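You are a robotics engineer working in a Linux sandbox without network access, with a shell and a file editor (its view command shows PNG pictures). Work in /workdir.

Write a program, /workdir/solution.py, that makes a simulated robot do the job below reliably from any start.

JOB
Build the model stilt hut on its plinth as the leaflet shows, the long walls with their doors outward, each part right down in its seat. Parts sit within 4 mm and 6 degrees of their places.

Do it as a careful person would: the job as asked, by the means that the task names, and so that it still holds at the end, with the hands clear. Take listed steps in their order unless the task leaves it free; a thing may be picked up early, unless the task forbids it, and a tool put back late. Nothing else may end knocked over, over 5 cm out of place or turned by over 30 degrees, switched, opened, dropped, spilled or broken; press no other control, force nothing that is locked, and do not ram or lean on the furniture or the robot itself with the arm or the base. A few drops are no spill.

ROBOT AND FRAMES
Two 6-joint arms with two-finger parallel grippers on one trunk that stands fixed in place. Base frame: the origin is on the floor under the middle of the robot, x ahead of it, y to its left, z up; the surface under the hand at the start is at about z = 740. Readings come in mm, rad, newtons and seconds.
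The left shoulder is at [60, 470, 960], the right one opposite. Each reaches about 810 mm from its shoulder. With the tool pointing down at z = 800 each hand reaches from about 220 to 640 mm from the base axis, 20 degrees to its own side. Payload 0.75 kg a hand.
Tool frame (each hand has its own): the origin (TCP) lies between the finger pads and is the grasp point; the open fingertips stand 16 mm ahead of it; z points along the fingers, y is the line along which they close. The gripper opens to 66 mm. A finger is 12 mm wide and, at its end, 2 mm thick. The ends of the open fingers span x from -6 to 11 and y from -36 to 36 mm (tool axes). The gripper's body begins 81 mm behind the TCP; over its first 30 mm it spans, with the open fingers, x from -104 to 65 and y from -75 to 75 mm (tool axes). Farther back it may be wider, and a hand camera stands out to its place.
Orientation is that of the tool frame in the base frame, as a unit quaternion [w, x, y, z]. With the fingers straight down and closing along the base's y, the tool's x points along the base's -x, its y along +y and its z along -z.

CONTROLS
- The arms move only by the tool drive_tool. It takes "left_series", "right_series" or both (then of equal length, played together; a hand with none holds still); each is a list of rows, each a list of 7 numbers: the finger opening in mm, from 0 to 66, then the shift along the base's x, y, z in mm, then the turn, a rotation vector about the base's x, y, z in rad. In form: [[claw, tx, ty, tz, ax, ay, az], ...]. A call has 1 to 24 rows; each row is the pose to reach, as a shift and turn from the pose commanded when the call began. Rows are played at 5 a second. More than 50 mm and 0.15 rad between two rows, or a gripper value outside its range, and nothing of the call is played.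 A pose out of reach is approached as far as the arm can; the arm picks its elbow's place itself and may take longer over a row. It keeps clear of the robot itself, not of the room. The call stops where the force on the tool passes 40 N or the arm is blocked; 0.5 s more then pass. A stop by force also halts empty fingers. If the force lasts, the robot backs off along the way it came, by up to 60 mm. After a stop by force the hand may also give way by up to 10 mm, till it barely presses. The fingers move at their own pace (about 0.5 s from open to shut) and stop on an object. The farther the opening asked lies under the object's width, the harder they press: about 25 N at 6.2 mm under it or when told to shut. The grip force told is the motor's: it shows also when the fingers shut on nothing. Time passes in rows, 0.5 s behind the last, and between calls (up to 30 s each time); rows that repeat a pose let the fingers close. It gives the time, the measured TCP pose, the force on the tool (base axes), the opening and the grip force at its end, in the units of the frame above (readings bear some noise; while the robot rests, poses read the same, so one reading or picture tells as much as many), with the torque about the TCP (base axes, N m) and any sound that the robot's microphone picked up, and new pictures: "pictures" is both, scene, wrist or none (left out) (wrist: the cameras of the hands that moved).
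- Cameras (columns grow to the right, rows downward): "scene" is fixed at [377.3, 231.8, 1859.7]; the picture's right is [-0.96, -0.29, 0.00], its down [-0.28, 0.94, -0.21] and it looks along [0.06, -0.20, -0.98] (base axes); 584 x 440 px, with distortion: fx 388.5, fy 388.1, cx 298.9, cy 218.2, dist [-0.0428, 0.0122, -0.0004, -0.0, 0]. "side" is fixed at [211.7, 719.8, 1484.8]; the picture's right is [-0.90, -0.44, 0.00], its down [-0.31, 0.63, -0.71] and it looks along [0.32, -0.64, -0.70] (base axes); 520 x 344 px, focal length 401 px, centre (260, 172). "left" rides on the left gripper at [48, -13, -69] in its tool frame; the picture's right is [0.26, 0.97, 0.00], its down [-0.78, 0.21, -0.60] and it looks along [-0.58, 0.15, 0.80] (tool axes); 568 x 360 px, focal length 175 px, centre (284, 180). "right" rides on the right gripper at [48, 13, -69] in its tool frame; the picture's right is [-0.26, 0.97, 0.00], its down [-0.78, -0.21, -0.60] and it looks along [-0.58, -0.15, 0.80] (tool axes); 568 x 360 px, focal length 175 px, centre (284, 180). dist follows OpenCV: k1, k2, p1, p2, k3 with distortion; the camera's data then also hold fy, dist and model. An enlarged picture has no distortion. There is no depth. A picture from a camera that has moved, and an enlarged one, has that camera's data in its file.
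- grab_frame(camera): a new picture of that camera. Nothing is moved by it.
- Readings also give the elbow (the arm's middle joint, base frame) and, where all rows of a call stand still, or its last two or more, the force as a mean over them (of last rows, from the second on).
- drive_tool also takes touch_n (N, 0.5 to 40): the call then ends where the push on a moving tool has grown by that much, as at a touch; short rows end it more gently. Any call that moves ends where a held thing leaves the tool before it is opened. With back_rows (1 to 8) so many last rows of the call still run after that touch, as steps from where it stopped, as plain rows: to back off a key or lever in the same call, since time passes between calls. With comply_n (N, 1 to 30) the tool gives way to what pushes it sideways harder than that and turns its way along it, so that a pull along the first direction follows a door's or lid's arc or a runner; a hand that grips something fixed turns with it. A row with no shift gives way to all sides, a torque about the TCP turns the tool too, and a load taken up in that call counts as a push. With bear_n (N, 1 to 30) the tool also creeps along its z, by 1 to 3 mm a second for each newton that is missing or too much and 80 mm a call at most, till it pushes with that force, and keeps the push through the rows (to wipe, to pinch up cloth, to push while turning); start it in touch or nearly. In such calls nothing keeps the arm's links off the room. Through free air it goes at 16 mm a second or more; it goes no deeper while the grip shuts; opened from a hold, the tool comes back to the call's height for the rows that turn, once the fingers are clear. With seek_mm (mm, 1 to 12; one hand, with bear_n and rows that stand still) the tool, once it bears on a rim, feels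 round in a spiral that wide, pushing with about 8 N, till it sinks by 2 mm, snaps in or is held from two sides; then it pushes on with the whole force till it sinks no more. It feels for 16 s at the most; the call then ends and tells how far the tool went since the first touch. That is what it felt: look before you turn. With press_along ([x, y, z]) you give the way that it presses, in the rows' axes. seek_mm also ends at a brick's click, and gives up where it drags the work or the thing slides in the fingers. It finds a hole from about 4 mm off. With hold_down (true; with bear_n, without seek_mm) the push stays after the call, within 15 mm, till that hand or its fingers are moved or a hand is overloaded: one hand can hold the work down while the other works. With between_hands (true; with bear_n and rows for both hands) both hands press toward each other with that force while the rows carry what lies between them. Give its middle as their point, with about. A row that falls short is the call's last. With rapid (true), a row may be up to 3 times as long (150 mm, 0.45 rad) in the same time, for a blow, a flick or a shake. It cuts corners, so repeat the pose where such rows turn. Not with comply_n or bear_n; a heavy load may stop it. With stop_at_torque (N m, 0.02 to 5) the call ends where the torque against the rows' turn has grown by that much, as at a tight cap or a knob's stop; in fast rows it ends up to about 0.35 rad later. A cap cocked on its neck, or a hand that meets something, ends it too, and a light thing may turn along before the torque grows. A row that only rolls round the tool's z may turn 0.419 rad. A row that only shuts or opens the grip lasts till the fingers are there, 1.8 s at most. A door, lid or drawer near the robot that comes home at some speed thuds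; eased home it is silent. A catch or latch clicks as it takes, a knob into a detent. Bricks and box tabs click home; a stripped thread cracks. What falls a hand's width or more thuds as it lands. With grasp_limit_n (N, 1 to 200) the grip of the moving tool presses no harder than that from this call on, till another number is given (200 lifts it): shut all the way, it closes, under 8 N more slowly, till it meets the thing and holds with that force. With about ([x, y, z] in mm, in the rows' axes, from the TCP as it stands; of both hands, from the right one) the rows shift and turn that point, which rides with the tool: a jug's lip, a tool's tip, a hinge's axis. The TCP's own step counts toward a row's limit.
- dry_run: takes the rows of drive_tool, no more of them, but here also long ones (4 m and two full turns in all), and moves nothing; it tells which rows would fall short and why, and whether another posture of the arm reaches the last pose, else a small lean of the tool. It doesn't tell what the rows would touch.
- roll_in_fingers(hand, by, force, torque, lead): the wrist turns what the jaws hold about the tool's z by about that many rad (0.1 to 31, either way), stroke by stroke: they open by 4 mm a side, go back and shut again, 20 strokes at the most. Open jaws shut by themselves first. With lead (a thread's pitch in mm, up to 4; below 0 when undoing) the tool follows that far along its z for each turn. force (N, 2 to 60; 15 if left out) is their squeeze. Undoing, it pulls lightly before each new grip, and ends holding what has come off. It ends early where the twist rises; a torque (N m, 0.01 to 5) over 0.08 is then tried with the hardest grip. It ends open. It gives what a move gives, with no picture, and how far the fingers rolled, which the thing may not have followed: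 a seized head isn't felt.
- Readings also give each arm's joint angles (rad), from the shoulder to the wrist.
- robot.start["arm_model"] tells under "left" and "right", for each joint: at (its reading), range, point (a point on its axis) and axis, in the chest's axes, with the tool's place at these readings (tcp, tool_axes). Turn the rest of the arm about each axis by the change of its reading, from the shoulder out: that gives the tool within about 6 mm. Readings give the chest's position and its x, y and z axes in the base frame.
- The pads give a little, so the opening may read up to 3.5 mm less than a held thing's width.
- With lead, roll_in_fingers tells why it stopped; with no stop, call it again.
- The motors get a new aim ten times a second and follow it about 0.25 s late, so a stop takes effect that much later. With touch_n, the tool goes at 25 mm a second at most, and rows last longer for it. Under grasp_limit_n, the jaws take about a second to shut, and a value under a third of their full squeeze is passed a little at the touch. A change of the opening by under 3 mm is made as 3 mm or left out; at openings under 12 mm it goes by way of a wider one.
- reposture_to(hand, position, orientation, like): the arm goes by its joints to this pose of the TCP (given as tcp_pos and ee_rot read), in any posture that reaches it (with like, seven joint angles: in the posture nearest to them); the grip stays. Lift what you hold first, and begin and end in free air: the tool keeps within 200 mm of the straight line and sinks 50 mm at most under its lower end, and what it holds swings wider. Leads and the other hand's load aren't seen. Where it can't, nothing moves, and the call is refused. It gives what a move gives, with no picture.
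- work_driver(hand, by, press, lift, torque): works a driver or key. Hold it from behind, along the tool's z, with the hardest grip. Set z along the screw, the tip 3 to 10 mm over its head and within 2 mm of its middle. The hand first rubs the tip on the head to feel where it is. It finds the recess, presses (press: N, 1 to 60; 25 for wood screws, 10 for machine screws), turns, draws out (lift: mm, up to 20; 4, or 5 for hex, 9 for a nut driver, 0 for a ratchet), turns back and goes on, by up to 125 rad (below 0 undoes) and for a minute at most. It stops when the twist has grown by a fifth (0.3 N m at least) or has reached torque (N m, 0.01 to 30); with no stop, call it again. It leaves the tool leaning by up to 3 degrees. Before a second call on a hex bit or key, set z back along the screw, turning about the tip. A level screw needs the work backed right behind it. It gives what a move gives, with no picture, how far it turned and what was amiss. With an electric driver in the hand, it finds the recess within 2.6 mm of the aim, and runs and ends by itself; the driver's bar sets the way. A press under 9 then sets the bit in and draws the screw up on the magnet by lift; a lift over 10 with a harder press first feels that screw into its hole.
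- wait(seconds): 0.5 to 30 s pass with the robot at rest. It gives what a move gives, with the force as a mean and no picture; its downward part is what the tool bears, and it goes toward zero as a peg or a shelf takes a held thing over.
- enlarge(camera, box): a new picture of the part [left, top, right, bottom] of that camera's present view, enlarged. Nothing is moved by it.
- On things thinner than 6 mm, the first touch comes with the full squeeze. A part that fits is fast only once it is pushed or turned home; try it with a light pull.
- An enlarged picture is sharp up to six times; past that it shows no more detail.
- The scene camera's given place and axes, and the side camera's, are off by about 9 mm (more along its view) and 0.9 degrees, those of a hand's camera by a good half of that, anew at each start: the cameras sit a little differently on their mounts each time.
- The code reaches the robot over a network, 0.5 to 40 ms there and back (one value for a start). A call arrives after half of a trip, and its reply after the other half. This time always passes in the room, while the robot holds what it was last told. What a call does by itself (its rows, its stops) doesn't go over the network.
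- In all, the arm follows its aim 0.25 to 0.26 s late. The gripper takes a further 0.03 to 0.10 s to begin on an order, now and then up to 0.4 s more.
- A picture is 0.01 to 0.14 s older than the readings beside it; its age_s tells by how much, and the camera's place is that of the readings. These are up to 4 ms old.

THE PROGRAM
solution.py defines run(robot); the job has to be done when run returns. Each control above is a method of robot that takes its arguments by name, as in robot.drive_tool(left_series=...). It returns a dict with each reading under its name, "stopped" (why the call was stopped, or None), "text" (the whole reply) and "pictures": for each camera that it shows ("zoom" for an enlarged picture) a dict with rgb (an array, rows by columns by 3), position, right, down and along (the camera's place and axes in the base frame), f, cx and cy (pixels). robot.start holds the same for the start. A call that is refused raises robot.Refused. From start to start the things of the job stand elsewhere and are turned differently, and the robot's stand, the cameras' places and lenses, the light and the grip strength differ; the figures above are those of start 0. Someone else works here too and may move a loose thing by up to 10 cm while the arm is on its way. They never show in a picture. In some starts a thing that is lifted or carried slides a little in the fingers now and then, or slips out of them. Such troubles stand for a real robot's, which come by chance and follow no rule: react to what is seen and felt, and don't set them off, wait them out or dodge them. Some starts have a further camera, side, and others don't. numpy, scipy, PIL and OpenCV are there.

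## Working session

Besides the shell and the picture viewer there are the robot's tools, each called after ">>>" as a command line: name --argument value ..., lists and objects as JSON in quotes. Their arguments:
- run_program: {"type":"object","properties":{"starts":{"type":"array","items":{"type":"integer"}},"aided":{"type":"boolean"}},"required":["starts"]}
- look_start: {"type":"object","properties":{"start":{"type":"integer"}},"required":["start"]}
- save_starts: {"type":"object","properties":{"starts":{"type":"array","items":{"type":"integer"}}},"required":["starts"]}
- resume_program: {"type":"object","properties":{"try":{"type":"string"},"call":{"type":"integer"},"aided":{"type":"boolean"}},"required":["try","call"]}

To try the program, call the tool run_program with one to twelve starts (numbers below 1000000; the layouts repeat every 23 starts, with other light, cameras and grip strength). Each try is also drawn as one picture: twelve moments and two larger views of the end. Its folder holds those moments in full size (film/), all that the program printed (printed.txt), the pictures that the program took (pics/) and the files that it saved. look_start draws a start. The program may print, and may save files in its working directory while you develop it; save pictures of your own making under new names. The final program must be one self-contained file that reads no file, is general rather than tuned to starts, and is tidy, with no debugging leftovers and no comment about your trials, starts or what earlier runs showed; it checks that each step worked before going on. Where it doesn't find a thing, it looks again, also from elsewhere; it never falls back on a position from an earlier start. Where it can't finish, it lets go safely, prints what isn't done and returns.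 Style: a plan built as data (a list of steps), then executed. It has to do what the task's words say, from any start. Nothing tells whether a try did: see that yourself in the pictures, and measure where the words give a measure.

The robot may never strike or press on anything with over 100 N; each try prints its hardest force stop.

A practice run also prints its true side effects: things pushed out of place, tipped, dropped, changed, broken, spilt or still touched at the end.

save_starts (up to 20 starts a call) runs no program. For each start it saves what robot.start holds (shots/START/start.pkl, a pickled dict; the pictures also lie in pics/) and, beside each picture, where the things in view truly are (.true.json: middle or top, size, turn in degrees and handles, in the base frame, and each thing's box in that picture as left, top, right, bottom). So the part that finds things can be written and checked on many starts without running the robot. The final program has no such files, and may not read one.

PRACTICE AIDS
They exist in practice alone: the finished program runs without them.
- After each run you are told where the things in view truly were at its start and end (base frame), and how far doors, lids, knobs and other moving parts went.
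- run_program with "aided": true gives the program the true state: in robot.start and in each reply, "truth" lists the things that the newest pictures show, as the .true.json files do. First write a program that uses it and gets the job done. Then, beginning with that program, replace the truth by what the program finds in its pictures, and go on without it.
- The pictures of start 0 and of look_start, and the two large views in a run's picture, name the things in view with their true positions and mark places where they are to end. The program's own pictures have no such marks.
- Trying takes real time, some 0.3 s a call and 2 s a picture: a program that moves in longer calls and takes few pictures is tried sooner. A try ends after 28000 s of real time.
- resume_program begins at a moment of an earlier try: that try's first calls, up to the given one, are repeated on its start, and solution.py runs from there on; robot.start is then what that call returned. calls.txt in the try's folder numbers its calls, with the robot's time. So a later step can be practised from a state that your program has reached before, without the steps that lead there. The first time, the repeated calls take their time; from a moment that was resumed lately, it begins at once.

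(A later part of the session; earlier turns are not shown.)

```bash
cd /workdir && cat dev/m9_*.py
```

```text
from m8_plan import *
# ---------------------------------------------------------------- what one hand can do

FIRM, SOFT = 200, 1
DROOP = 16.0


def eased(first, last, rows):
    """So many steps between two sets of joint angles, shorter ones at both ends."""
    steps = np.minimum(np.minimum(np.arange(1, rows + 3), np.arange(rows + 2, 0, -1)), 3)
    return list(first + np.outer(np.cumsum(steps) / steps.sum(), last - first))


def overlap(part, tool):
    """How far the fingertips reach down past the top of a part."""
    return part.corners[:, 2].max() - placed_fingers(tool[None], [20])[0, :, 2].min()


class Opening:
    """Where a seat's opening may truly be, sideways of where it is seen, given the tries that have missed it."""

    GUESSES = np.array([(x, y, 0) for x in range(-9, 10) for y in range(-9, 10)]) / 3

    def __init__(self, seat):
        self.gates, self.push, self.inside = seat.gates, seat.push, seat.gates[-1][0] - 3.2
        self.odds = (1 + np.square(self.GUESSES).sum(1) / 4) ** -3

    def passes(self, offsets, play):
        return 1 / (1 + np.square((self.GUESSES - offsets[..., None, :])[..., :2] / play).sum(-1) ** 2)

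    def likeliest(self):
        return self.GUESSES[(math.prod(self.passes(self.GUESSES, play) for _, play in self.gates) @ self.odds).argmax()]

    def missed(self, offset, height):
        """Takes in that a try at an offset has ended at a height; tells whether one of the gates accounts for that."""
        if height > self.gates[0][0] + 3:
            return False
        for level, play in self.gates:
            through = height < level - 2.2 and level > self.gates[-1][0]
            self.odds *= 0.1 + (self.passes(offset, play) if through else 1 - self.passes(offset, play))
            if not through:
                return True


class Hand(Arm):
    def __init__(self, site, name):
        super().__init__(site.robot, name)
        self.site, self.held, self.squeeze = site, None, FIRM
        self.parking = self.aimed((80, 250, 1080), -85, 0, 0)

    def aimed(self, position, heading, tilt, roll):
        """A tool pose given for the left hand, in degrees, mirrored for the right one."""
        s = self.side
        return pose(np.multiply(position, (1, s, 1)), rot_z(s * heading * DEG) @ rot_y(math.pi - tilt * DEG) @ rot_z(s * roll * DEG))

    def relief(self, *without):
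        return Relief([thing for thing in self.site.things if thing is not self.held and thing not in without] + [PLATFORM])

    def intrusion(self, relief, tools, margin, opening=0.0, droop=1.0):
        """By how much the hand and what it holds, which may slide down by so much, would have to rise to be clear at each pose."""
        need = hand_lift(relief, self, tools, np.full(len(tools), max(self.width, opening)), margin)
        if self.held:
            need = np.maximum(need, relief.lift(placed(tools @ self.held.local, self.held.shape.start), margin, droop))
        return need

    # ---- moving

    def send(self, commands, **options):
        stopped = super().send(commands, **options)
        if self.held and self.width < 3:
            part, self.held = self.held, None
            self.site.forget(part)
            raise Trouble(f"the {part.name} has slipped out of the fingers")
        return stopped

    def crossing(self, first, last):
        tools = [self.kinematics.forward(q) for q in np.linspace(first, last, 9)]
        gaps = np.array([gap_between(a, b) for a, b in zip(tools, tools[1:])])
        pace = max(np.linalg.norm(gaps[:, :3], axis=1).max() / 42, np.linalg.norm(gaps[:, 3:], axis=1).max() / 0.125)
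        return eased(first, last, math.ceil(8 * pace))

    def route(self, goal, opening):
        """Joint angles that lead up, and those that lead across and down to a pose, no higher than it takes to clear everything."""
        relief, ends = self.relief(), (self.hand.world, goal)
        for level in np.arange(min(end[2, 3] for end in ends), 1150, 12):
            rises = [np.linspace(0, h, math.ceil(h / 14) + 1) for h in (max(level - end[2, 3], 0) for end in ends)]
            up, down = (np.array([lifted(self, end, h) for h in rise]) for end, rise in zip(ends, rises))
            first, last = (np.clip(self.joints(leg), LOWEST, HIGHEST) for leg in (up, down))
            across = self.crossing(first[-1], last[-1])
            tools = np.array([self.truth.tool(q) for q in np.linspace(first[-1], last[-1], 2 * len(across))])
            drawn_in = [tool for tool in down if norm(tool[:2, 3] - goal[:2, 3]) > 2]
            if (self.intrusion(relief, tools, 12, opening, DROOP).max() < -8
                    and (not drawn_in or self.intrusion(relief, np.array(drawn_in), 2, opening).max() < 0)):
                return [*first[1:], *first[1:][-1:]], [*across, *last[1:][-1:], *last[-2::-1]]
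        raise Trouble("there is no free way for the hand")

    def travel(self, goal, opening=None):
        """Goes to a pose over all that stands in between; the fingers take a new opening once they are up."""
        opening = self.opening if opening is None else float(np.clip(opening, 0, WIDEST))
        (up, onward), self.bias = self.route(goal, opening), np.eye(4)
        if up and opening != self.opening:
            self.unhindered(self.follow(up))
            up = []
        self.opening = opening
        self.unhindered(self.follow(up + onward, hold=1))

    def unhindered(self, stopped):
        if stopped:
            raise Trouble(f"the {self.name} hand was stopped on its way")

    def move(self, goal, pace=5.0, learn=True):
        """Moves the tool along a straight line, by so many mm a row."""
        start = self.hand.world
        gap = gap_between(start, goal)
        count = math.ceil(max(norm(gap[:3]) / pace, norm(gap[3:]) / 0.05, 0.1))
        self.unhindered(self.follow([self.joints(blend(start, goal, (i + 1) / count)) for i in range(count)], learn))

    def rise(self, height):
        self.move(lifted(self, self.hand.world, height), learn=False)

    def care(self, points):
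        """How much each shift and turn of the tool matters when these points of it have to meet their places."""
        return 1 / np.array([0.4, 0.4, 1.2, 0.7 * DEG, 0.7 * DEG, min(0.8 * DEG, 0.8 / (norm(points[0] - points[-1]) + 1))])

    def miss(self, goal, points):
        return np.linalg.norm((apply(goal, points) - apply(self.hand.world, points))[:, :2], axis=1).max()

    def hover(self, goal, points, within, tries=4):
        """Creeps down to a pose till some points of the tool lie near enough to their places sideways."""
        while tries > 0:
            above = self.hand.world[2, 3] - goal[2, 3]
            if self.miss(goal, points) < within and -1.5 < above < 1.5:
                return
            self.unhindered(self.creep(raised(goal, 0.45 * above * (above > 5)), points.mean(0), self.care(points)))
            tries -= above < 5 or self.hand.world[2, 3] - goal[2, 3] > 0.85 * above
            note("  hover", self.miss(goal, points), self.hand.world[2, 3] - goal[2, 3])  # dev

    def lower(self, goal, points, past=0.0, push=6.5):
        """Goes down in short steps to a pose or so far past it; tells how far above it the hand has come to rest."""
        above = aim = self.hand.world[2, 3] - goal[2, 3]
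        for _ in range(30):
            if above < 0.7 - past or above - aim >= push or aim <= -past - 3.5:
                break
            before, aim = above, max(min(aim, above) - 3.0, min(-past, aim - 1.5))
            stopped = self.creep(raised(goal, aim), points.mean(0), self.care(points) * (1, 1, 2, 1, 1, 1), learn=False)
            above = self.hand.world[2, 3] - goal[2, 3]
            note("  lower", aim, apply(self.hand.world, points.mean(0)) - apply(goal, points.mean(0)), gap_between(goal, self.hand.world)[3:] / DEG, np.array(self.reply[self.name + "_contact_force"]), stopped)  # dev
            if stopped:
                break
            if above > before + 1:
                aim = above
        return above

    def haul(self, shift):
        """Drags what the fingers hold across the table, leading the soft joints by the pull that it takes."""
        start, way, pull = self.hand.world, unit(shift), 3 * unit(shift)
        for _ in range(int(norm(shift) / 2) + 20):
            done = (self.hand.world[:3, 3] - start[:3, 3]) @ way
            if done > norm(shift) - 1.5 or norm(pull) > 22 or self.width < 3:
                break
            goal = shifted(start, min(done + 4, norm(shift)) * way)
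            q = self.joints(goal)
            lead = self.slack.lead(np.sign(self.joints(shifted(goal, way)) - q))
            self.unhindered(self.send([q + lead + pull @ self.kinematics.jacobian(q)[:3] / STIFFNESS] * 2))
            pull += np.clip(0.25 * (goal[:3, 3] - self.hand.world[:3, 3]), -1, 1)
            note("  haul", done, pull, gap_between(goal, self.hand.world) * [1, 1, 1, 57, 57, 57], self.width, np.array(self.reply[self.name + "_contact_force"]))  # dev
        self.relax()

    def relax(self):
        """Stops pushing on what the hand touches."""
        self.send([self.q + self.slack.leads(np.zeros(6), self.commanded - self.q)])

    def set_opening(self, opening):
        self.opening = float(np.clip(opening, 0, WIDEST))
        self.send([self.commanded] * 2)

    def set_squeeze(self, newtons):
        if newtons != self.squeeze:
            self.squeeze = newtons
            self.send([self.commanded] * 4, grasp_limit_n=newtons)

    def park(self):
        if norm(self.hand.world[:3, 3] - self.parking[:3, 3]) > 60:
            self.travel(self.parking)

    # ---- looking

    def look(self, point, sought, *doubts):
        """Corrects the poses of the hand, of the things near a point and, within the first doubt that will do, of the sought one.

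        Tells how well the sought one's edges agree, and notes other things whose edges don't."""
        site = self.site
        shots = [site.hand_shot(self), site.hand_shot(self, point, 2.2)]
        known = [thing for thing in site.things if thing.name != "leaflet" and thing is not sought
                 and norm(thing.middle - point) < 170 + thing.shape.radius]
        others, given = site.things + self.fingers + [site.table], {thing: thing.local for thing in known + [sought]}
        free = {self.hand: spread(1.2, 0.3)}
        for thing in known:
            if thing.parent is None:
                free[thing] = planar(thing, 1.0, 0.3) if thing is site.plinth else planar(thing, 2.0, 2.0)
            elif thing is not self.held:
                thing.local, free[thing] = thing.home, spread(0.5, 0.5, 0.3, 0.6)
        if known:
            Fit([(shots[0], known)], free, others).settle((6,))
        best = (-1.0,)
        for doubt in doubts:
            sought.local = given[sought]
            alone = Fit([(shot, [sought]) for shot in shots], {sought: doubt}, others, 3.0)
            support = alone.search((4.0, 2.0), 400, 200).settle((5, 3)).support(sought)[0]
            note("  alone", support, twist_between(given[sought], sought.local) * [1, 1, 1, 57, 57, 57])  # dev
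            if support > best[0] + 0.06:
                best = support, sought.local, doubt
            if support > 0.9:
                break
        sought.local = given[sought]
        fit = Fit([(shot, known + [sought]) for shot in shots], {**free, sought: best[2]}, others)
        sought.local = best[1]
        support = fit.settle((4, 3)).support(sought)[0]
        show("look", fit)  # dev
        note("  each", [(t.name, t.parent is site.plinth, round(float(s), 2), int(n)) for t in known for s, n in [fit.support(t)] if n > 10 and s < 0.65])  # dev
        amiss = [thing for thing in known for share, count in [fit.support(thing)] if count > 40 and share < 0.35]
        site.suspects += [thing for thing in amiss if thing not in site.suspects]
        for thing in amiss + [sought] * int(support < 0.45):
            thing.local = given[thing]
        seen, sought.doubt = self.hand.local, fit.covariance(sought)
        if fit.support(*known, sought)[0] > 0.55:
            self.truth.learn(self.q, self.camera.world, fit.covariance(self.hand) + spread(0.7, 0.15))
            self.bias = inverse(self.truth.tool(self.q)) @ seen
        self.update()
        note("  look", sought.name, np.array(fit.support(sought)), "all", np.array(fit.support(*known)), "bias", twist_between(np.eye(4), self.bias) * [1, 1, 1, 57, 57, 57], "sd", np.sqrt(np.diag(fit.covariance(sought))) * [1, 1, 1, 57, 57, 57])  # dev
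        return support

    def behold(self, part, point, doubt):
        """Looks at a part that rests somewhere and may be so far off its pose, or askew; tells whether it is there."""
        level, askew = planar(part, doubt, 1.2 * doubt), planar(part, doubt, 1.2 * doubt, 0.7 * doubt, 1.3 * doubt)
        if part.parent is not None:
            level, askew = spread(0.7, 0.7), spread(0.7, 0.7, 0.3, doubt)
        part.sure = self.look(point, part, level, askew) > 0.55
        part.home = part.local
        return part.sure

    def plain_view(self, tool):
        """A pose near this one in which the held part stands out well against what lies behind it."""
        part, site = self.held, self.site
        tools = np.array([lifted(self, shifted(tool, (x, y, 0)), z) for z in (0, 25) for x in (0, -24, 24) for y in (0, -24, 24)])
        fair = np.isfinite(strain(self, tools)) & (self.intrusion(self.relief(), tools, 7) < 0)
        shot = Shot(site.lenses[self.name], self.camera)
        outline = Outline(shot, [part], self.fingers)
        pixels = np.vstack([outline.pixel + step * outline.across for step in (-7, -3, 3, 7)])
        best = np.inf, tools[0]
        for option in tools[fair] if len(pixels) else ():
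            shot.frame = Frame(option @ self.camera.local)
            behind = Hits(shot, [thing for thing in site.things if thing is not part], pixels).material
            alike = (behind != UNKNOWN) & (abs(PALETTE[behind] - PALETTE[part.shape.solids[0].material]).max(1) < 40)
            best = min(best, (alike.mean() + 0.0005 * norm(option[:3, 3] - tool[:3, 3]), option), key=lambda item: item[0])
        return best[1]

    # ---- taking and putting

    def free_opening(self, relief, tool, width, most):
        """The widest opening up to so much over a width at which the fingers keep clear at a pose."""
        for extra in np.arange(most, 5, -2.0):
            opening = min(width + extra, WIDEST)
            if relief.lift(placed_fingers(tool[None], [opening]), 3, 0.0)[0] < 0:
                return opening
        return min(width + 5, WIDEST)

    def close_on(self, thing, entry, width, over):
        """Comes down from so far above a tool pose, given in a thing's frame, and shuts the fingers on so much of a width."""
        relief, pads = self.relief(thing), PAD_MIDDLE[None]
        opening = self.free_opening(relief, thing.world @ entry, width, 21)
        self.travel(lifted(self, thing.world @ entry, over + 22), opening)
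        for doubt, height in ((5.0, over + 6), (1.5, min(over, 7))):
            if not self.behold(thing, apply(thing.world @ entry, PAD_MIDDLE), doubt):
                raise Trouble(f"the {thing.name} isn't where it was")
            if np.isinf(rate_tools(self, self.relief(thing), (thing.world @ entry)[None], np.array([width + 7]), 20, caution=0.4)[0][0]):
                raise Trouble(f"there is no room to take the {thing.name} this way")
            self.hover(raised(thing.world @ entry, height), pads, 1.5)
        if self.lower(thing.world @ entry, pads) > 3:
            raise Trouble(f"the fingers don't get down to the {thing.name}")
        self.set_opening(0)
        note("  gripped", self.width, width, twist_between(thing.world @ entry, self.hand.world))  # dev
        if not -4.5 < self.width - width < 2.5:
            self.set_opening(opening)
            raise Trouble(f"the fingers don't hold the {thing.name}")

    def pick(self, part, grasp, entry, width):
        self.close_on(part, entry, width, overlap(part, part.world @ entry))
        off = twist_between(part.world @ entry, self.hand.world) * (1, 0, 1, 0, 1, 0)
        self.held, part.parent, part.local = part, self.hand, inverse(grasp @ nudge(off))
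        part.doubt = self.play(0.7, 1.5, 0.3, 0.6) * (1 if np.allclose(grasp, entry) else 6)
        part.was = part.local  # dev
        self.rise(20)

    def play(self, shift, turn, across=0.1, askew=0.2):
        """The covariance of the held part's pose if it slides and turns so much between the pads."""
        sizes = [shift, across, shift, askew * DEG, turn * DEG, askew * DEG]
        return carried(np.diag(np.square(sizes)), inverse(self.held.local) @ pose(PAD_MIDDLE))

    def holding(self, place):
        """The tool pose that puts the held part at a place."""
        return place @ inverse(self.held.local)

    def see_hold(self, *plays):
        """Finds how the part sits in the fingers now, having moved there by any of so many mm and degrees; tells whether it could."""
        part = self.held
        doubts = [part.doubt + self.play(*play) for play in plays]
        seen = self.look(apply(part.world, part.shape.middle * (1, 1, 0.3)), part, *doubts) > 0.45
        note("  in hand", twist_between(part.was, part.local) * [1, 1, 1, 57, 57, 57])  # dev
        return seen

    def check_hold(self, *plays):
        if not self.see_hold(*plays):
            raise Trouble(f"the {self.held.name} doesn't sit in the fingers as it should")
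        if self.site.plinth in self.site.suspects:
            raise Trouble("the plinth isn't where it was")

    def bring(self, place):
        """Carries the held part to over a place and looks how it sits in the fingers."""
        self.travel(self.plain_view(lifted(self, self.holding(place), 16)))
        self.check_hold((0.1, 0.2), (4, 10))

    def align(self, aim, feet, within):
        """Brings these points of the held part just over their places, in the pose that aim tells as the pictures show it."""
        self.move(lifted(self, self.holding(aim()), 12))
        self.hover(self.holding(raised(aim(), 6)), apply(self.held.local, feet), 2 * within, 2)
        self.check_hold((0.05, 0.1, 0.03, 0.05), (3, 6))
        self.hover(self.holding(raised(aim(), 2.2)), apply(self.held.local, feet), within)

    def sink(self, place, feet, past=0.0, push=6.5):
        """Lowers the held part to a place; tells how far above it it has come to rest."""
        return self.lower(self.holding(place), apply(self.held.local, feet), past, push)

    def peck(self, place, feet, opening):
        """Tries the held part on a seat, each time where its opening most likely is; tells how far above the place it ends."""
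        part, inside = self.held, opening.inside
        for attempt in range(6):
            aim = place @ pose(opening.likeliest())
            if attempt:
                self.rise(2.5)
                self.hover(self.holding(raised(aim, max(height + 2.2, inside + 5))), apply(part.local, feet), 0.6, 3)
            height = self.sink(raised(aim, inside), feet, 0.0, opening.push) + inside
            offset = (apply(inverse(place) @ part.world, feet) - feet).mean(0)
            note("  peck", opening.likeliest()[:2], offset, height)  # dev
            if height < inside + 1.5 or not opening.missed(offset, height):
                break
        return height

    def release(self):
        part = self.held
        self.relax()
        self.held = None
        part.attach(None)
        self.let_go(part)

    def let_go(self, part):
        self.set_opening(self.free_opening(self.relief(part), self.hand.world, self.width + 0.5, 17))
        self.set_squeeze(FIRM)
        self.rise(overlap(part, self.hand.world) + 8)

    def put_down(self, place):
        part, middle = self.held, self.held.shape.middle[None]
        self.bring(place)
        self.align(lambda: place, middle, 2.5)
        above = self.sink(place, middle, 1.5)
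        note("  rests", above)  # dev
        self.release()
        part.local = place
        if not self.behold(part, part.middle, 3.0):
            raise Trouble(f"the {part.name} hasn't stayed where it was put")

    def feel_down(self, place):
        """Puts the held part down by touch, where it may not be seen well."""
        part = self.held
        self.travel(lifted(self, self.holding(place), 45))
        self.see_hold((0.5, 1), (4, 10), (10, 25, 1, 3))
        self.move(lifted(self, self.holding(place), 25))
        self.sink(place, part.shape.middle[None], 10.0)
        self.release()
        part.local, part.sure = place, False

    def press(self, part, touch):
        """Pushes a part down to its home with the shut fingertips; touch is their pose in its frame."""
        self.travel(lifted(self, part.world @ touch, 25), 0.0)
        self.look(apply(part.world @ touch, TIP), part, spread(0.7, 0.7, 1, 1))
        self.hover(raised(part.world @ touch, 3), TIP[None], 1.2)
        rise = apply(part.local @ touch, TIP)[2] - apply(part.home @ touch, TIP)[2]
        above = self.lower(raised(part.world @ touch, -rise), TIP[None], 1.0, 5.5)
        note("  pressed", rise, above)  # dev
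        self.rise(20)
        self.set_opening(30)
```

```bash
cd /workdir && cat dev/m10_*.py
```

```text
from m9_hand import *
# ---------------------------------------------------------------- choosing how to carry a part

Carry = collections.namedtuple("Carry", "cost hand part grasp entry width place seat")
NO_CARRY = Carry(np.inf, *[None] * 7)
RELAY_COST, AWKWARD = 3.0, 8.0
FLAG_FOOT = np.r_[FLAG_SOCKET, PLINTH_TOP]


def cheapest(carries):
    return min(carries, key=lambda carry: carry.cost, default=NO_CARRY)


def carry_by(cost, hand, part, grasps, row, place, seat=None):
    return Carry(cost, hand, part, grasps.tools[row], grasps.entries[row], grasps.widths[row], place, seat)


@functools.cache
def upright_grasps(kind):
    return Grasps.of(kind, [STANDING]).suited(STANDING)


def grasps_between(kind, first, second):
    """The grasps that take a part as it lies at a first pose and put it down as at a second."""
    if max(lean_of(first), lean_of(second)) < 8 * DEG:
        return upright_grasps(kind)
    return Grasps.of(kind, [first, second], 0.5).suited(first, 0.5).suited(second)


@functools.cache
def stopovers(kind):
    """The resting poses from which a part can be stood upright, with the carries that takes and the grasps for the first."""
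    found, waiting = [(STANDING, 0, upright_grasps(kind))], dict(enumerate(RESTS[kind][1:]))
    for goal, carries, _ in found:
        for i, rest in list(waiting.items()):
            grasps = grasps_between(kind, rest, goal)
            if len(grasps):
                found.append((waiting.pop(i), carries + 1, grasps.varied()))
    return found


@functools.cache
def seating_tools():
    """For each seat, the tool poses in the plinth's frame that the hut leaves room for at its turn, and their costs."""
    plinth = Body("plinth", SHAPES["plinth"], upright(500, 0, TABLE_Z))
    built, found = [plinth], []
    for stage in leaflet_stages():
        relief = Relief(built)
        for seat in stage:
            grasps, variants = upright_grasps(seat.kind), np.array(seat.variants[:2])
            grasps = grasps.varied() if seat.kind == "stilt" else grasps
            tools = (variants[:, None] @ grasps.tools).reshape(-1, 4, 4)
            fingers = placed_fingers(plinth.world @ tools, np.tile(np.minimum(grasps.widths + 5, WIDEST), len(variants)))
            lift = np.maximum(relief.lift(fingers, 2, 1.0), relief.lift(placed(plinth.world @ tools, PALM_POINTS[1]), 8, 4))
            found.append((seat, tools[lift <= seat.spare], (np.tile(grasps.costs, len(variants)) + 0.5 * (lift > 0))[lift <= seat.spare]))
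        built += [Body(seat.kind, SHAPES[seat.kind], seat.place, plinth) for seat in stage]
    return found


def dragged(place, point, shift):
    """Where the plinth ends up when one of its points is dragged by a shift; it rubs on the table at its corners."""
    for _ in range(10):
        swing = np.cross(UP, place[:3, :3] @ point)
        turn = swing @ shift / 10 / (SHAPES["plinth"].radius ** 2 + swing @ swing)
        place = pose(place[:3, 3] + shift / 10 - turn * swing, rot_z(turn) @ place[:3, :3])
    return place


def in_place(origin, place, share):
    """Whether the plinth is within this share of how far it may be moved and turned."""
    gap = gap_between(origin, place)
    return norm(gap[:3]) < 50 * share and abs(gap[5]) < 30 * DEG * share


def ways_back(origin, place, share):
    shifts = (rot_z(heading * DEG) @ (length, 0, 0) for length in range(15, 131, 10) for heading in range(0, 360, 12))
    return [shift for shift in shifts if in_place(origin, dragged(place, FLAG_FOOT, shift), share)]


class Planner:
    def __init__(self, site, hands):
        self.site, self.hands, self.whim = site, hands, 0.0
        self.random = np.random.default_rng(0)

    def takes(self, part, rest, relief, askew):
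        """For each hand that has any, the priced grasps that take a part from where it is and can put it down in a resting pose."""
        grasps = grasps_between(part.name, part.world, rest)
        if askew:
            grasps = grasps.joined([grasps.askew(part.world, s * lean * DEG, s * twist * DEG)
                                    for lean, twist in ((10, 0), (18, 0), (0, 14), (0, 26)) for s in BOTH])
        costs = {hand: rate_tools(hand, relief, part.world @ grasps.entries, grasps.widths + 9, 30)[0] for hand in self.hands if len(grasps)}
        return {hand: grasps.priced(cost + self.whim * self.random.random(len(cost))) for hand, cost in costs.items() if np.isfinite(cost).any()}

    def seatings(self, hand, relief, seat, tools, widths, caution=1.0):
        """For each of some grasps: the cost of seating a part with it, the variant of the seat, and the height to let go at."""
        tools = (self.site.plinth.world @ np.array(seat.variants))[:, None] @ tools
        rated = rate_tools(hand, relief, tools.reshape(-1, 4, 4), np.tile(widths + 5, len(tools)), seat.depth + 12, seat.spare, caution)
        costs, lifts = (a.reshape(len(tools), -1) for a in rated)
        variants = costs.argmin(0)
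        return costs.min(0), variants, lifts[variants, np.arange(len(variants))]

    def finals(self, seat, relief):
        """For each hand that has any, the priced grasps with which it can fill a seat."""
        grasps = upright_grasps(seat.kind)
        finals = {hand: grasps.priced(self.seatings(hand, relief, seat, grasps.tools, grasps.widths)[0]) for hand in self.hands}
        return {hand: grasps.varied() for hand, grasps in finals.items() if len(grasps)}

    def free_places(self, part, rest, avoid=(), on_plinth=False):
        """Poses in which a part could rest on the table or on the plinth, well clear of all else."""
        base, low, high = ((shifted(self.site.plinth.world, PLINTH_TOP * UP), (-85, -80), (85, 80)) if on_plinth
                           else (self.site.table.world, (-280, -480), (120, 480)))
        x, y, yaw = self.random.uniform((*low, -math.pi), (*high, math.pi), (12000, 3)).T
        middle = apply(rest, part.shape.centre) * (1, 1, 0) + (0, 0, TABLE_Z)
        places = base @ poses_of(np.c_[x, y, 0 * x], Rotation.from_rotvec(np.outer(yaw, UP)).as_matrix()) @ shifted(rest, -middle)
        relief = Relief([thing for thing in self.site.things if thing is not part] + list(avoid))
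        points = np.vstack([part.shape.start[::3], 0.4 * part.shape.start[::8] + 0.6 * part.shape.middle])
        return places[relief.heights(placed(places, points), 12).max(1) < base[2, 3] + 1][:3000]

    def best_at(self, places, relief, options):
        """For each place, the cheapest of the hands' grasps there: its cost, hand and row. Without a relief only reach counts."""
        best = np.full((3, len(places)), np.inf)
        for hand, grasps in options.items():
            tools = places[:, None] @ grasps.tools
            costs = strain(hand, tools) + grasps.costs
            rows = np.nonzero(np.isfinite(costs) & (costs <= np.sort(costs, axis=1)[:, :6][:, -1:]))
            if relief and len(rows[0]):
                costs[:] = np.inf
                costs[rows] = grasps.costs[rows[1]] + rate_tools(hand, relief, tools[rows], grasps.widths[rows[1]] + 9, 30)[0]
            better = costs.min(1) < best[0]
            best[:, better] = np.array([costs.min(1), np.full(len(places), self.hands.index(hand)), costs.argmin(1)])[:, better]
        return best

    def relay(self, part, places, relief, takes, later, gives):
        """The best carry that puts a part down where, in a later relief, a hand can take it with one of the grasps that it gives on with."""
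        rough = self.best_at(places, None, takes)[0] + self.best_at(places, None, gives)[0]
        places = places[np.argsort(rough)[:min(150, np.isfinite(rough).sum())]]
        first, second = self.best_at(places, relief, takes), self.best_at(places, later, gives)
        costs = first[0] + second[0]
        if not np.isfinite(costs).any():
            return NO_CARRY
        i = costs.argmin()
        hand = self.hands[int(first[1, i])]
        return carry_by(costs[i], hand, part, takes[hand], int(first[2, i]), places[i])

    def relays(self, part, relief, finals, askew, limit=np.inf, avoid=()):
        """The best carry under a limit of cost that begins to stand a part where a hand can take it with a final grasp."""
        best, last = NO_CARRY, min(grasps.costs.min() for grasps in finals.values())
        for rest, carries, onward in stopovers(part.name)[:1 if lean_of(part.world) < 8 * DEG else None]:
            gives, later = ({hand: onward for hand in self.hands}, last + 2 * RELAY_COST * carries) if carries else (finals, 0)
            takes = {hand: grasps.varied() for hand, grasps in self.takes(part, rest, relief, askew).items()}
            least = sum(min((grasps.costs.min() for grasps in side.values()), default=np.inf) for side in (takes, gives))
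            if least + later + RELAY_COST < min(limit, best.cost):
                carry = self.relay(part, self.free_places(part, rest, avoid), relief, takes, relief, gives)
                best = cheapest([best, carry._replace(cost=carry.cost + later + RELAY_COST)])
        return best

    def toward(self, seat, parts):
        """The best next carry toward filling a seat with one of these parts."""
        best, reliefs = NO_CARRY, {part: self.hands[0].relief(part) for part in parts}
        for askew in (False, True):
            for part, relief in reliefs.items():
                for hand, grasps in self.takes(part, STANDING, relief, askew).items():
                    costs, variants, _ = self.seatings(hand, relief, seat, grasps.tools, grasps.widths)
                    row = (costs + grasps.costs).argmin()
                    best = cheapest([best, carry_by(costs[row] + grasps.costs[row], hand, part, grasps, row, seat.variants[variants[row]], seat)])
            for part, relief in reliefs.items() if best.cost > RELAY_COST + 1 else ():
                finals = self.finals(seat, relief)
                if finals:
                    best = cheapest([best, self.relays(part, relief, finals, askew, best.cost)])
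            if best.cost < AWKWARD:
                break
        return best

    def aside(self, part, avoid=()):
        """The best carry that takes a part off where it is."""
        finals = {hand: upright_grasps(part.name).varied() for hand in self.hands}
        avoid = [*avoid, Body(part.name, part.shape, part.world)]
        return self.relays(part, self.hands[0].relief(part), finals, True, avoid=avoid)

    def awkward_seats(self, seats):
        """Plays the building through on the map: the seats that would be hard to fill, with the parts and things there by then."""
        site, things, found = self.site, self.site.things, []
        site.things = list(things)
        for seat in seats:
            parts = [part for part in site.named(seat.kind) if part in things]
            carry = self.toward(seat, parts)
            if parts and carry.cost > AWKWARD:
                found.append((seat, parts, list(site.things), carry.cost))
            site.things = [thing for thing in site.things if thing is not (carry.part or next(iter(parts), None))]
            site.things.append(Body(seat.kind, SHAPES[seat.kind], seat.place, site.plinth))
        site.things = things
        return found

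    def ready(self, seat, part, things):
        """The best carry that lays a part ready for a time when these things stand there, and the best one by way of the plinth."""
        relief, later = self.hands[0].relief(part), Relief([thing for thing in things if thing is not part] + [PLATFORM])
        takes = {hand: grasps.varied() for hand, grasps in self.takes(part, STANDING, relief, True).items()}
        finals = self.finals(seat, later)
        onward = {hand: upright_grasps(part.name).varied() for hand in finals if hand not in takes}
        return (self.relay(part, self.free_places(part, STANDING), relief, takes, later, finals),
                self.relay(part, self.free_places(part, STANDING, on_plinth=True), relief, takes, relief, onward))

    def refuge(self, hand):
        """The best free place for what a hand holds."""
        part, relief, options = hand.held, hand.relief(), []
        for rest in RESTS[part.name]:
            places = self.free_places(part, rest)[:400]
            costs = rate_tools(hand, relief, places @ inverse(part.local), np.full(len(places), hand.width + 9), 45, 10.0)[0]
            costs += 3 * (rest is not STANDING) + np.linalg.norm(places[:, :2, 3] - part.middle[:2], axis=1) / 200
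            options.append((costs.min(), places[costs.argmin()]))
        cost, place = min(options, key=lambda option: option[0])
        if np.isinf(cost):
            raise Trouble(f"there is no place to put the {part.name} down")
        return place

    def pointings(self, point, backs, opening, rise):
        """Hands and tool poses, the best first, that have the fingertips at a point, or so far back from it."""
        tools = np.concatenate([pointing_at(point) @ pose((0, 0, -back)) for back in backs])
        relief, away = self.hands[0].relief(), np.repeat(backs, len(POINTINGS)) / 60
        costs = [rate_tools(hand, relief, tools, np.full(len(tools), opening), rise)[0] + away for hand in self.hands]
        costs = np.ravel(costs) + (0.5 + self.whim) * self.random.random(2 * len(tools))
        return [(self.hands[i // len(tools)], tools[i % len(tools)]) for i in np.argsort(costs)[:min(16, np.isfinite(costs).sum())]]

    # ---- the plinth's place

    def reach_cost(self, place, labels):
        """The cost of the most awkward of some seats with the plinth at a place."""
        return max(min((np.maximum(strain(hand, place @ tools), strain(hand, raised(place @ tools, seat.depth + 12))) + costs).min()
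                       for hand in self.hands) for seat, tools, costs in seating_tools() if seat.label in labels)

    def handles(self, thing):
        """For each hand, the grasps by which it can drag the plinth at a thing, each with the point that it pulls at."""
        grasps, relief = upright_grasps(thing.name), self.hands[0].relief(thing)
        grasps = grasps.priced(placed(thing.world @ grasps.tools, PAD_MIDDLE[None])[:, 0, 2] / 15 - (TABLE_Z + PLINTH_TOP) / 15)
        return {hand: grasps.priced(rate_tools(hand, relief, thing.world @ grasps.tools, grasps.widths + 9, 30)[0]) for hand in self.hands}

    def haul_by(self, thing, handles, point, shift):
        """The best of the handles at a point of the plinth for dragging it by a shift."""
        hauls = []
        for hand, grasps in handles.items():
            tools = thing.world @ grasps.tools
            there = np.linalg.norm((placed(tools, PAD_MIDDLE[None])[:, 0] - apply(self.site.plinth.world, point))[:, :2], axis=1) < 12
            tools[:, :3, 3] += shift
            grasps = grasps.priced(np.where(there, np.maximum(strain(hand, tools), strain(hand, raised(tools, 30))), np.inf))
            if len(grasps):
                hauls.append(carry_by(grasps.costs.min(), hand, thing, grasps, grasps.costs.argmin(), (point, shift)))
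        return cheapest(hauls)

    def swept(self, point, shift):
        """Where the plinth passes, with some room round it, as a point of it is dragged by a shift."""
        return [Body("room", SWEPT, dragged(self.site.plinth.world, point, share * shift)) for share in (0.5, 1.0)]

    def nearer(self, origin, labels):
        """The haul that best brings some seats within easy reach, if one is worth making and can be made good again."""
        plinth, site = self.site.plinth, self.site
        best, handles = NO_CARRY._replace(cost=min(self.reach_cost(plinth.world, labels), 20.0) - 1.0), self.handles(plinth)
        for length, peg, heading in itertools.product((21, 42, 64, 85, 105), BOAT_PEGS + STAIR_PEGS, range(120, 241, 10)):
            point, shift = np.r_[peg, PLINTH_TOP], rot_z(heading * DEG) @ (length, 0, 0)
            place, room = dragged(plinth.world, point, shift), self.swept(point, shift)[-1]
            cost = 4.0 * (not in_place(origin, place, 0.9)) + abs(gap_between(origin, place)[5])
            cost += 0.4 * sum(common_area(room, thing) > 0 for thing in site.named(*KIT))
            if (cost + 2.4 < best.cost and not any(common_area(room, thing) for thing in site.named("rack", "leaflet"))
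                    and apply(inverse(site.table.world), room.corners)[:, 0].min() > SHAPES["table"].low[0] - 10):
                haul = self.haul_by(plinth, handles, point, shift)
                cost += 0.15 * haul.cost + self.reach_cost(place, labels) - 1.0
                if cost < best.cost and (in_place(origin, place, 0.9) or ways_back(origin, place, 0.72)):
                    best = haul._replace(cost=cost)
        return best if best.hand else NO_CARRY

    def homeward(self, origin, flag):
        """The haul by the flagpole that best takes the plinth back toward where it stood."""
        handles, place = self.handles(flag), self.site.plinth.world
        hauls = (self.haul_by(flag, handles, FLAG_FOOT, shift) for shift in ways_back(origin, place, 0.72) or ways_back(origin, place, 0.9))
        return cheapest(haul._replace(cost=haul.cost + norm(haul.place[1]) / 20) for haul in hauls if haul.hand)
```

```bash
cd /workdir && cat dev/m11_*.py
```

```text
from m10_choose import *
# ---------------------------------------------------------------- the job

TOUR = [((380, 300, 960), -30, 0, 0), ((420, 120, 950), -45, 25, 80), ((470, 200, 960), 0, 30, -100),
        ((400, 60, 950), -80, 30, 0), ((450, 250, 950), -20, 20, 160)]
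SEARCH = [((480, 260, 960), 0, 0, 0), ((480, 260, 960), -90, 0, 0), ((400, 330, 960), 90, 0, 0), ((330, 230, 1000), -40, 0, 180),
          ((470, 60, 1000), -60, 25, 90)]
TALLEST = TABLE_Z + 125


class Builder:
    def __init__(self, robot):
        self.site = Site(robot)
        self.hands = [Hand(self.site, name) for name in ("left", "right")]
        self.planner, self.stages = Planner(self.site, self.hands), leaflet_stages()
        self.seats, self.hauled, self.laid = [seat for stage in self.stages for seat in stage], np.eye(4), 0

    def use(self, hand):
        for other in self.hands:
            if other is not hand:
                other.park()
        return hand

    @property
    def loose(self):
        return [part for part in self.site.named(*KIT) if part.parent is not self.site.plinth]

    # ---- finding out where things are

    def survey(self):
        for hand in self.hands:
            hand.repost(hand.joints(hand.parking))
        self.site.things.clear()
        self.site.first_survey()
        return True

    def calibrate(self, hand):
        self.use(hand).travel(hand.aimed((400, 330, 1000), -20, 0, 0))
        sightings = 0
        for opening in (30, WIDEST):
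            hand.set_opening(opening)
            self.site.sight_fingers(hand)
        for view in TOUR:
            hand.travel(hand.aimed(*view))
            sightings += self.site.sight_room(hand)
        return sightings >= 3

    def go_to_see(self, part):
        """Takes a hand to where its camera has a good and new view of a part; tells which, if any."""
        def worth(option):
            hand, tool = option
            camera = Frame(tool @ hand.camera.local)
            shown = Outline(Shot(self.site.lenses[hand.name], camera), [part], self.site.things).weight.sum()
            return shown * min(norm(camera.world[:3, 3] - hand.camera.world[:3, 3]), 70)

        top = np.r_[part.middle[:2], max(part.corners[:, 2].max() + 30, TALLEST)]
        hand, tool = max(self.planner.pointings(top, (0, 40, 90, 150), 50, 10), key=worth, default=(None, None))
        if hand:
            self.use(hand).travel(tool, 50)
        return hand

    def examine(self):
        """Takes a close look at the doubtful parts and forgets those that aren't there."""
        for part in [part for part in self.loose if not part.sure]:
            hand = self.go_to_see(part)
            note("== examine", part.name, part.world[:3, 3])  # dev
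            if hand and not hand.behold(part, part.middle, 5.0):
                note("  refuted")  # dev
                self.site.forget(part)
                self.site.refuted.append(part)

    def take_stock(self):
        """Brings the map up to date: from above and then, for what that doesn't show, with the hands' cameras."""
        site = self.site
        self.use(None)
        tints = site.panorama("scene", site.scene)
        site.follow_plinth(tints)
        site.check(tints)
        site.suspects = [thing for thing in site.suspects if thing.parent is site.plinth]
        for _ in range(3):
            site.complete(tints)
            refuted = len(site.refuted)
            self.examine()
            if len(site.refuted) == refuted:
                break
        for hand, view in itertools.product(self.hands, SEARCH):
            if not site.whole:
                tool = hand.aimed(*view)
                self.use(hand).travel(lifted(hand, tool, max(hand.intrusion(hand.relief(), tool[None], 12, WIDEST)[0] + 30, 0)), WIDEST)
                note("== search", hand.name, view)  # dev
                if site.sight_room(hand):
                    site.complete(site.panorama(hand.name, Frame(hand.camera.world)), hand.fingers)
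                    self.examine()
        site.refuted.clear()
        return site.whole

    def empty_hands(self):
        for hand in self.hands:
            hand.set_squeeze(FIRM)
            hand.relax()
            if hand.held:
                hand.feel_down(self.planner.refuge(hand))
            elif hand.opening < hand.width - 2:
                hand.set_opening(hand.width + 8)

    def regroup(self):
        self.empty_hands()
        self.take_stock()

    def find_parts(self):
        self.take_stock()
        return True

    # ---- moving the plinth

    @property
    def origin(self):
        """Where the plinth would stand had the robot not moved it."""
        return self.site.plinth.world @ inverse(self.hauled)

    def clearances(self, rooms, but=()):
        """Carries that take loose parts out of these rooms."""
        parts = [part for part in self.loose if part.parent is None and part not in but and any(common_area(part, room) for room in rooms)]
        parts.sort(key=lambda part: min(norm(part.middle - room.middle) for room in rooms))
        return (self.planner.aside(part, rooms) for part in parts)

    def drag(self, haul):
        hand, thing, (point, shift), plinth = self.use(haul.hand), haul.part, haul.place, self.site.plinth
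        note("== HAUL", hand.name, "cost", haul.cost, "tilt", lean_of(-haul.grasp) / DEG, point, shift, plinth.world[:3, 3], yaw_of(plinth.world) / DEG)  # dev
        hand.close_on(thing, haul.grasp, haul.width, 7.0 if thing is plinth else overlap(thing, thing.world @ haul.grasp))
        origin, before, grip_at = self.origin, plinth.world, hand.hand.world[:3, 3]
        try:
            hand.haul(shift)
        finally:
            plinth.local = dragged(before, point, (hand.hand.world[:3, 3] - grip_at) * (1, 1, 0))
            self.hauled = inverse(origin) @ plinth.world
        hand.let_go(thing)
        self.take_stock()
        self.hauled = inverse(origin) @ plinth.world
        note("  hauled", gap_between(self.origin, plinth.world) * [1, 1, 1, 57, 57, 57])  # dev

    def draw_plinth_near(self):
        haul = self.planner.nearer(self.origin, {seat.label for seat in self.seats if not seat.part})
        if np.isinf(haul.cost):
            return True
        carries = list(self.clearances(self.planner.swept(*haul.place)))
        if not carries:
            self.drag(haul)
        elif np.isfinite(cheapest(carries).cost):
            self.make(cheapest(carries))
        else:
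            raise Trouble("there is no room to draw the plinth nearer")
        return False

    def lay_ready(self):
        """Moves a part early if the hut would later be in the way of taking it or passing it on; tells whether none is left."""
        for seat, parts, things, cost in self.planner.awkward_seats(self.in_order(self.stages))[:4 * (self.laid < 5)]:
            at_once, by_plinth = (cheapest(carries) for carries in zip(*(self.planner.ready(seat, part, things) for part in parts)))
            note("== ready", seat.label, cost, at_once.cost, by_plinth.cost)  # dev
            if min(at_once.cost, by_plinth.cost + RELAY_COST) < cost - 1:
                self.laid += 1
                if at_once.cost > by_plinth.cost + RELAY_COST:
                    self.make(by_plinth)
                    at_once = self.planner.ready(seat, by_plinth.part, things)[0]
                if np.isfinite(at_once.cost):
                    self.make(at_once)
                return False
        return True

    def return_plinth(self):
        if in_place(self.origin, self.site.plinth.world, 0.94):
            return True
        haul = self.planner.homeward(self.origin, self.seats[-1].part)
        if np.isinf(haul.cost):
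            raise Trouble("the plinth can't be taken back")
        self.drag(haul)
        return False

    # ---- seating parts

    def guided(self, seat, variant):
        """A seat's place, shifted and turned as the parts that guide it are seen to stand."""
        if not seat.guides:
            return self.site.plinth.world @ variant
        given = np.array([(x, y, variant[2, 3] + seat.depth) for _, (x, y) in seat.guides])
        seen = np.array([apply(guide.part.local @ inverse(guide.part.home), point) for (guide, _), point in zip(seat.guides, given)])
        turn = rot_z(math.asin(np.cross(unit(given[1] - given[0]), unit(seen[1] - seen[0]))[2]))
        return self.site.plinth.world @ pose((seen.mean(0) - turn @ given.mean(0)) * (1, 1, 0), turn) @ variant

    def insert(self, hand, seat, variant):
        """Sinks the held part into its seat, as deep as the fingers have room for, and lets go once it is seen to be in."""
        part, opening = hand.held, Opening(seat)
        feet = np.array([apply(inverse(variant), (x, y, variant[2, 3])) for _, (x, y) in seat.guides] or [(0, 0, 0)])
        mouth = lambda: raised(self.guided(seat, variant), seat.depth)
        for _ in range(5):
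            hand.bring(mouth())
            tool = hand.holding(self.guided(seat, variant))[None]
            (cost,), (lift,) = rate_tools(hand, hand.relief(), tool, np.array([hand.width + 5]), seat.depth + 8, seat.spare, 0.4)
            if np.isinf(cost):
                raise Trouble(f"there is no room to seat the {seat.label} as it is held")
            hand.align(mouth, feet, 0.8)
            hand.set_squeeze(SOFT if seat.tippy else FIRM)
            place, stop = self.guided(seat, variant), opening.inside if seat.tippy else lift
            felt = hand.peck(place, feet, opening)
            if felt < opening.inside + 1.5 and not seat.tippy:
                felt = hand.sink(raised(place @ pose(opening.likeliest()), lift), feet, 1.5 * (lift == 0)) + lift
            hand.check_hold((0.3, 0.5), (2, 4))
            seen = apply(inverse(self.guided(seat, variant)) @ part.world, feet)
            note("  rests", felt, "seen", (seen - feet).round(1).tolist(), "lift", lift)  # dev
            if max(felt, seen[:, 2].max()) < max(stop + 2, 0.45 * seat.depth):
                break
            hand.rise(seat.depth - felt + 10)
            hand.set_squeeze(FIRM)
        else:
            raise Trouble(f"the {seat.label} doesn't go in")
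        if stop > lift:
            hand.sink(raised(place @ pose(opening.likeliest()), lift + 0.5), feet, 0.0, seat.push)
        hand.release()
        part.parent, part.local, part.home, seat.part = self.site.plinth, variant, variant, part
        self.settle(hand, seat)

    def burdens(self, seat):
        """The filled seats whose parts are guided by this one's or lie over it."""
        return [other for other in self.seats if other.part and (
            seat in dict(other.guides) or other.place[2, 3] > seat.place[2, 3] and common_area(seat.part, other.part) > 400)]

    def unseat(self, seat):
        """Takes the part of a seat, and those on it, for loose ones again."""
        while self.burdens(seat):
            self.unseat(self.burdens(seat)[0])
        seat.part.attach(None)
        seat.part.sure, seat.part = False, None

    def judge(self, hand, seat):
        """Looks at a seated part: how far it is off sideways and how far it stands proud, as shares of what may be."""
        part = seat.part
        part.local = part.home
        support = hand.look(part.middle, part, spread(0.7, 0.7, 1, 1), spread(1, 1.5, 6, 4), spread(5, 8, 8, 10))
        off = abs(twist_between(part.home, part.local)) / (2.2, 2.2, 1.8, 3 * DEG, 3 * DEG, 3 * DEG)
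        off[5] *= part.name != "stilt"
        note("  seated", support, twist_between(part.home, part.local) * [1, 1, 1, 57, 57, 57])  # dev
        return (off[[0, 1, 5]].max(), off[2:5].max()) if support > 0.45 else (np.inf, np.inf)

    def settle(self, hand, seat):
        """Makes sure, from a second side if in doubt, that a part is right down in its seat; presses it home or takes it for loose."""
        part = seat.part
        for leniency, second in ((1.0, False), (1.2, True), (1.4, False), (1.6, True)):
            if second:
                hand = self.go_to_see(part) or hand
            sideways, proud = self.judge(hand, seat)
            if max(sideways, proud) < leniency:
                return
            if leniency == 1.2 and sideways < 1.6 and not seat.tippy:
                top = apply(part.world, (0, 0, seat.top))
                for hand, tool in self.planner.pointings(top + 5 * UP, (0,), 0, 20)[:1]:
                    self.use(hand).press(part, inverse(part.world) @ raised(tool, -5))
        self.unseat(seat)
        raise Trouble(f"the {seat.label} isn't right in its seat")

    def follow_up(self):
        """Sees to the things that a look has found amiss."""
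        site = self.site
        if any(thing.parent is not site.plinth for thing in site.suspects if thing in site.things):
            note("== suspects", [thing.name for thing in site.suspects])  # dev
            self.take_stock()
        for seat in self.seats[::-1]:
            if seat.part in site.suspects and not self.burdens(seat):
                note("== suspect", seat.label)  # dev
                hand = self.go_to_see(seat.part)
                if hand:
                    self.settle(hand, seat)
        site.suspects.clear()

    def in_order(self, stages):
        """The empty seats of these steps of the leaflet, the farther ones of each first."""
        return [seat for stage in stages for seat in sorted(stage, key=lambda seat: -(self.site.plinth.world @ seat.place)[0, 3]) if not seat.part]

    def next_carry(self):
        """The carry that best furthers the leaflet's first unfinished step; what lies on other things goes first."""
        planner, loose = self.planner, self.loose
        seats = next(seats for stage in self.stages if (seats := self.in_order([stage])))
        fitting = lambda seat, parts: [part for part in parts if part.name == seat.kind]
        litter = [part for part in loose if part.parent is None and part.corners[:, 2].min() > TABLE_Z + 8
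                  or common_area(part, self.site.plinth) > 150]
        litter.sort(key=lambda part: -part.middle[2])
        wanted = [part for seat in seats for part in fitting(seat, loose)]
        hemmed = [part for part in wanted if not planner.takes(part, STANDING, self.hands[0].relief(part), False)]
        around = lambda parts: [Body("room", CLEARING, upright(*part.middle[:2], TABLE_Z)) for part in parts]
        options = itertools.chain(
            (planner.toward(seat, litter) for seat in seats if len(litter) == 1 and fitting(seat, litter)),
            (planner.aside(part) for part in litter),
            (planner.toward(seat, fitting(seat, loose)) for seat in seats),
            self.clearances(around(hemmed), wanted), self.clearances([HANDOVER] + around(wanted), wanted))
        return next((carry for carry in options if np.isfinite(carry.cost)), NO_CARRY)

    def make(self, carry):
        hand = self.use(carry.hand)
        note("==", carry.seat.label if carry.seat else "RELAY " + carry.part.name, hand.name, "cost", carry.cost, "tilt", lean_of(-carry.grasp) / DEG, "at", carry.grasp[:3, 3], "" if np.allclose(carry.grasp, carry.entry) else "LEANED", "t", max(h.reply["t"] for h in self.hands))  # dev
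        hand.pick(carry.part, carry.grasp, carry.entry, carry.width)
        if carry.seat:
            self.insert(hand, carry.seat, carry.place)
        else:
            hand.put_down(carry.place)

    def build(self, count):
        """Makes one carry toward having so many parts in their seats; tells whether they are."""
        seated = lambda: sum(seat.part is not None for seat in self.seats) >= count
        if not seated():
            carry = self.next_carry()
            if carry.hand:
                self.make(carry)
            elif self.draw_plinth_near():
                raise Trouble(f"no part can be brought to the place of the {self.in_order(self.stages)[0].label}")
        self.follow_up()
        return seated()

    def inspect(self):
        """Looks once more at all that lies on top; tells whether the hut is whole."""
        if not self.build(len(self.seats)):
            return False
        for seat in self.seats:
            if not self.burdens(seat):
                hand = self.go_to_see(seat.part)
                note("== inspect", seat.label)  # dev
                if hand:
                    self.settle(hand, seat)
        return True

    def finish(self):
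        self.empty_hands()
        self.use(None)
        return True


Step = collections.namedtuple("Step", "title act arguments")


def make_plan(builder):
    """The steps of the job; each one's act tells whether it is done, and is repeated till it is."""
    plan = [Step("look over the table", builder.survey, ())]
    plan += [Step(f"find out where the {hand.name} hand truly is", builder.calibrate, (hand,)) for hand in builder.hands]
    plan += [Step("find all the parts", builder.find_parts, ()), Step("draw the plinth within reach", builder.draw_plinth_near, ()),
             Step("lay awkward parts ready", builder.lay_ready, ())]
    plan += [Step(f"seat part {i + 1} ({seat.kind})", builder.build, (i + 1,)) for i, seat in enumerate(builder.seats)]
    return plan + [Step("put the plinth back", builder.return_plinth, ()), Step("inspect the hut", builder.inspect, ()),
                   Step("take the hands clear", builder.finish, ())]


def carry_out(builder, step):
    """Repeats a step till it is done, regrouping after any trouble; tells whether it got done."""
    troubles, shaken = 0, False
    for _ in range(30):
        try:
            if shaken:
                builder.regroup()
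            shaken, builder.planner.whim = False, 0.3 * troubles
            if step.act(*step.arguments):
                return True
        except (Trouble, builder.site.robot.Refused) as trouble:
            print(f"{step.title}: {trouble}")
            note("TROUBLE", trouble)  # dev
            troubles, shaken = troubles + 1, bool(builder.site.named("plinth"))
            if troubles > 8:
                break
    return False


def run(robot):
    builder = Builder(robot)
    plan = make_plan(builder)
    for i, step in enumerate(plan):
        if not carry_out(builder, step):
            carry_out(builder, plan[-1])
            print("Not done:", "; ".join(left.title for left in plan[i:-1] or plan[-1:]))
            return
    print("The hut is built.")
```

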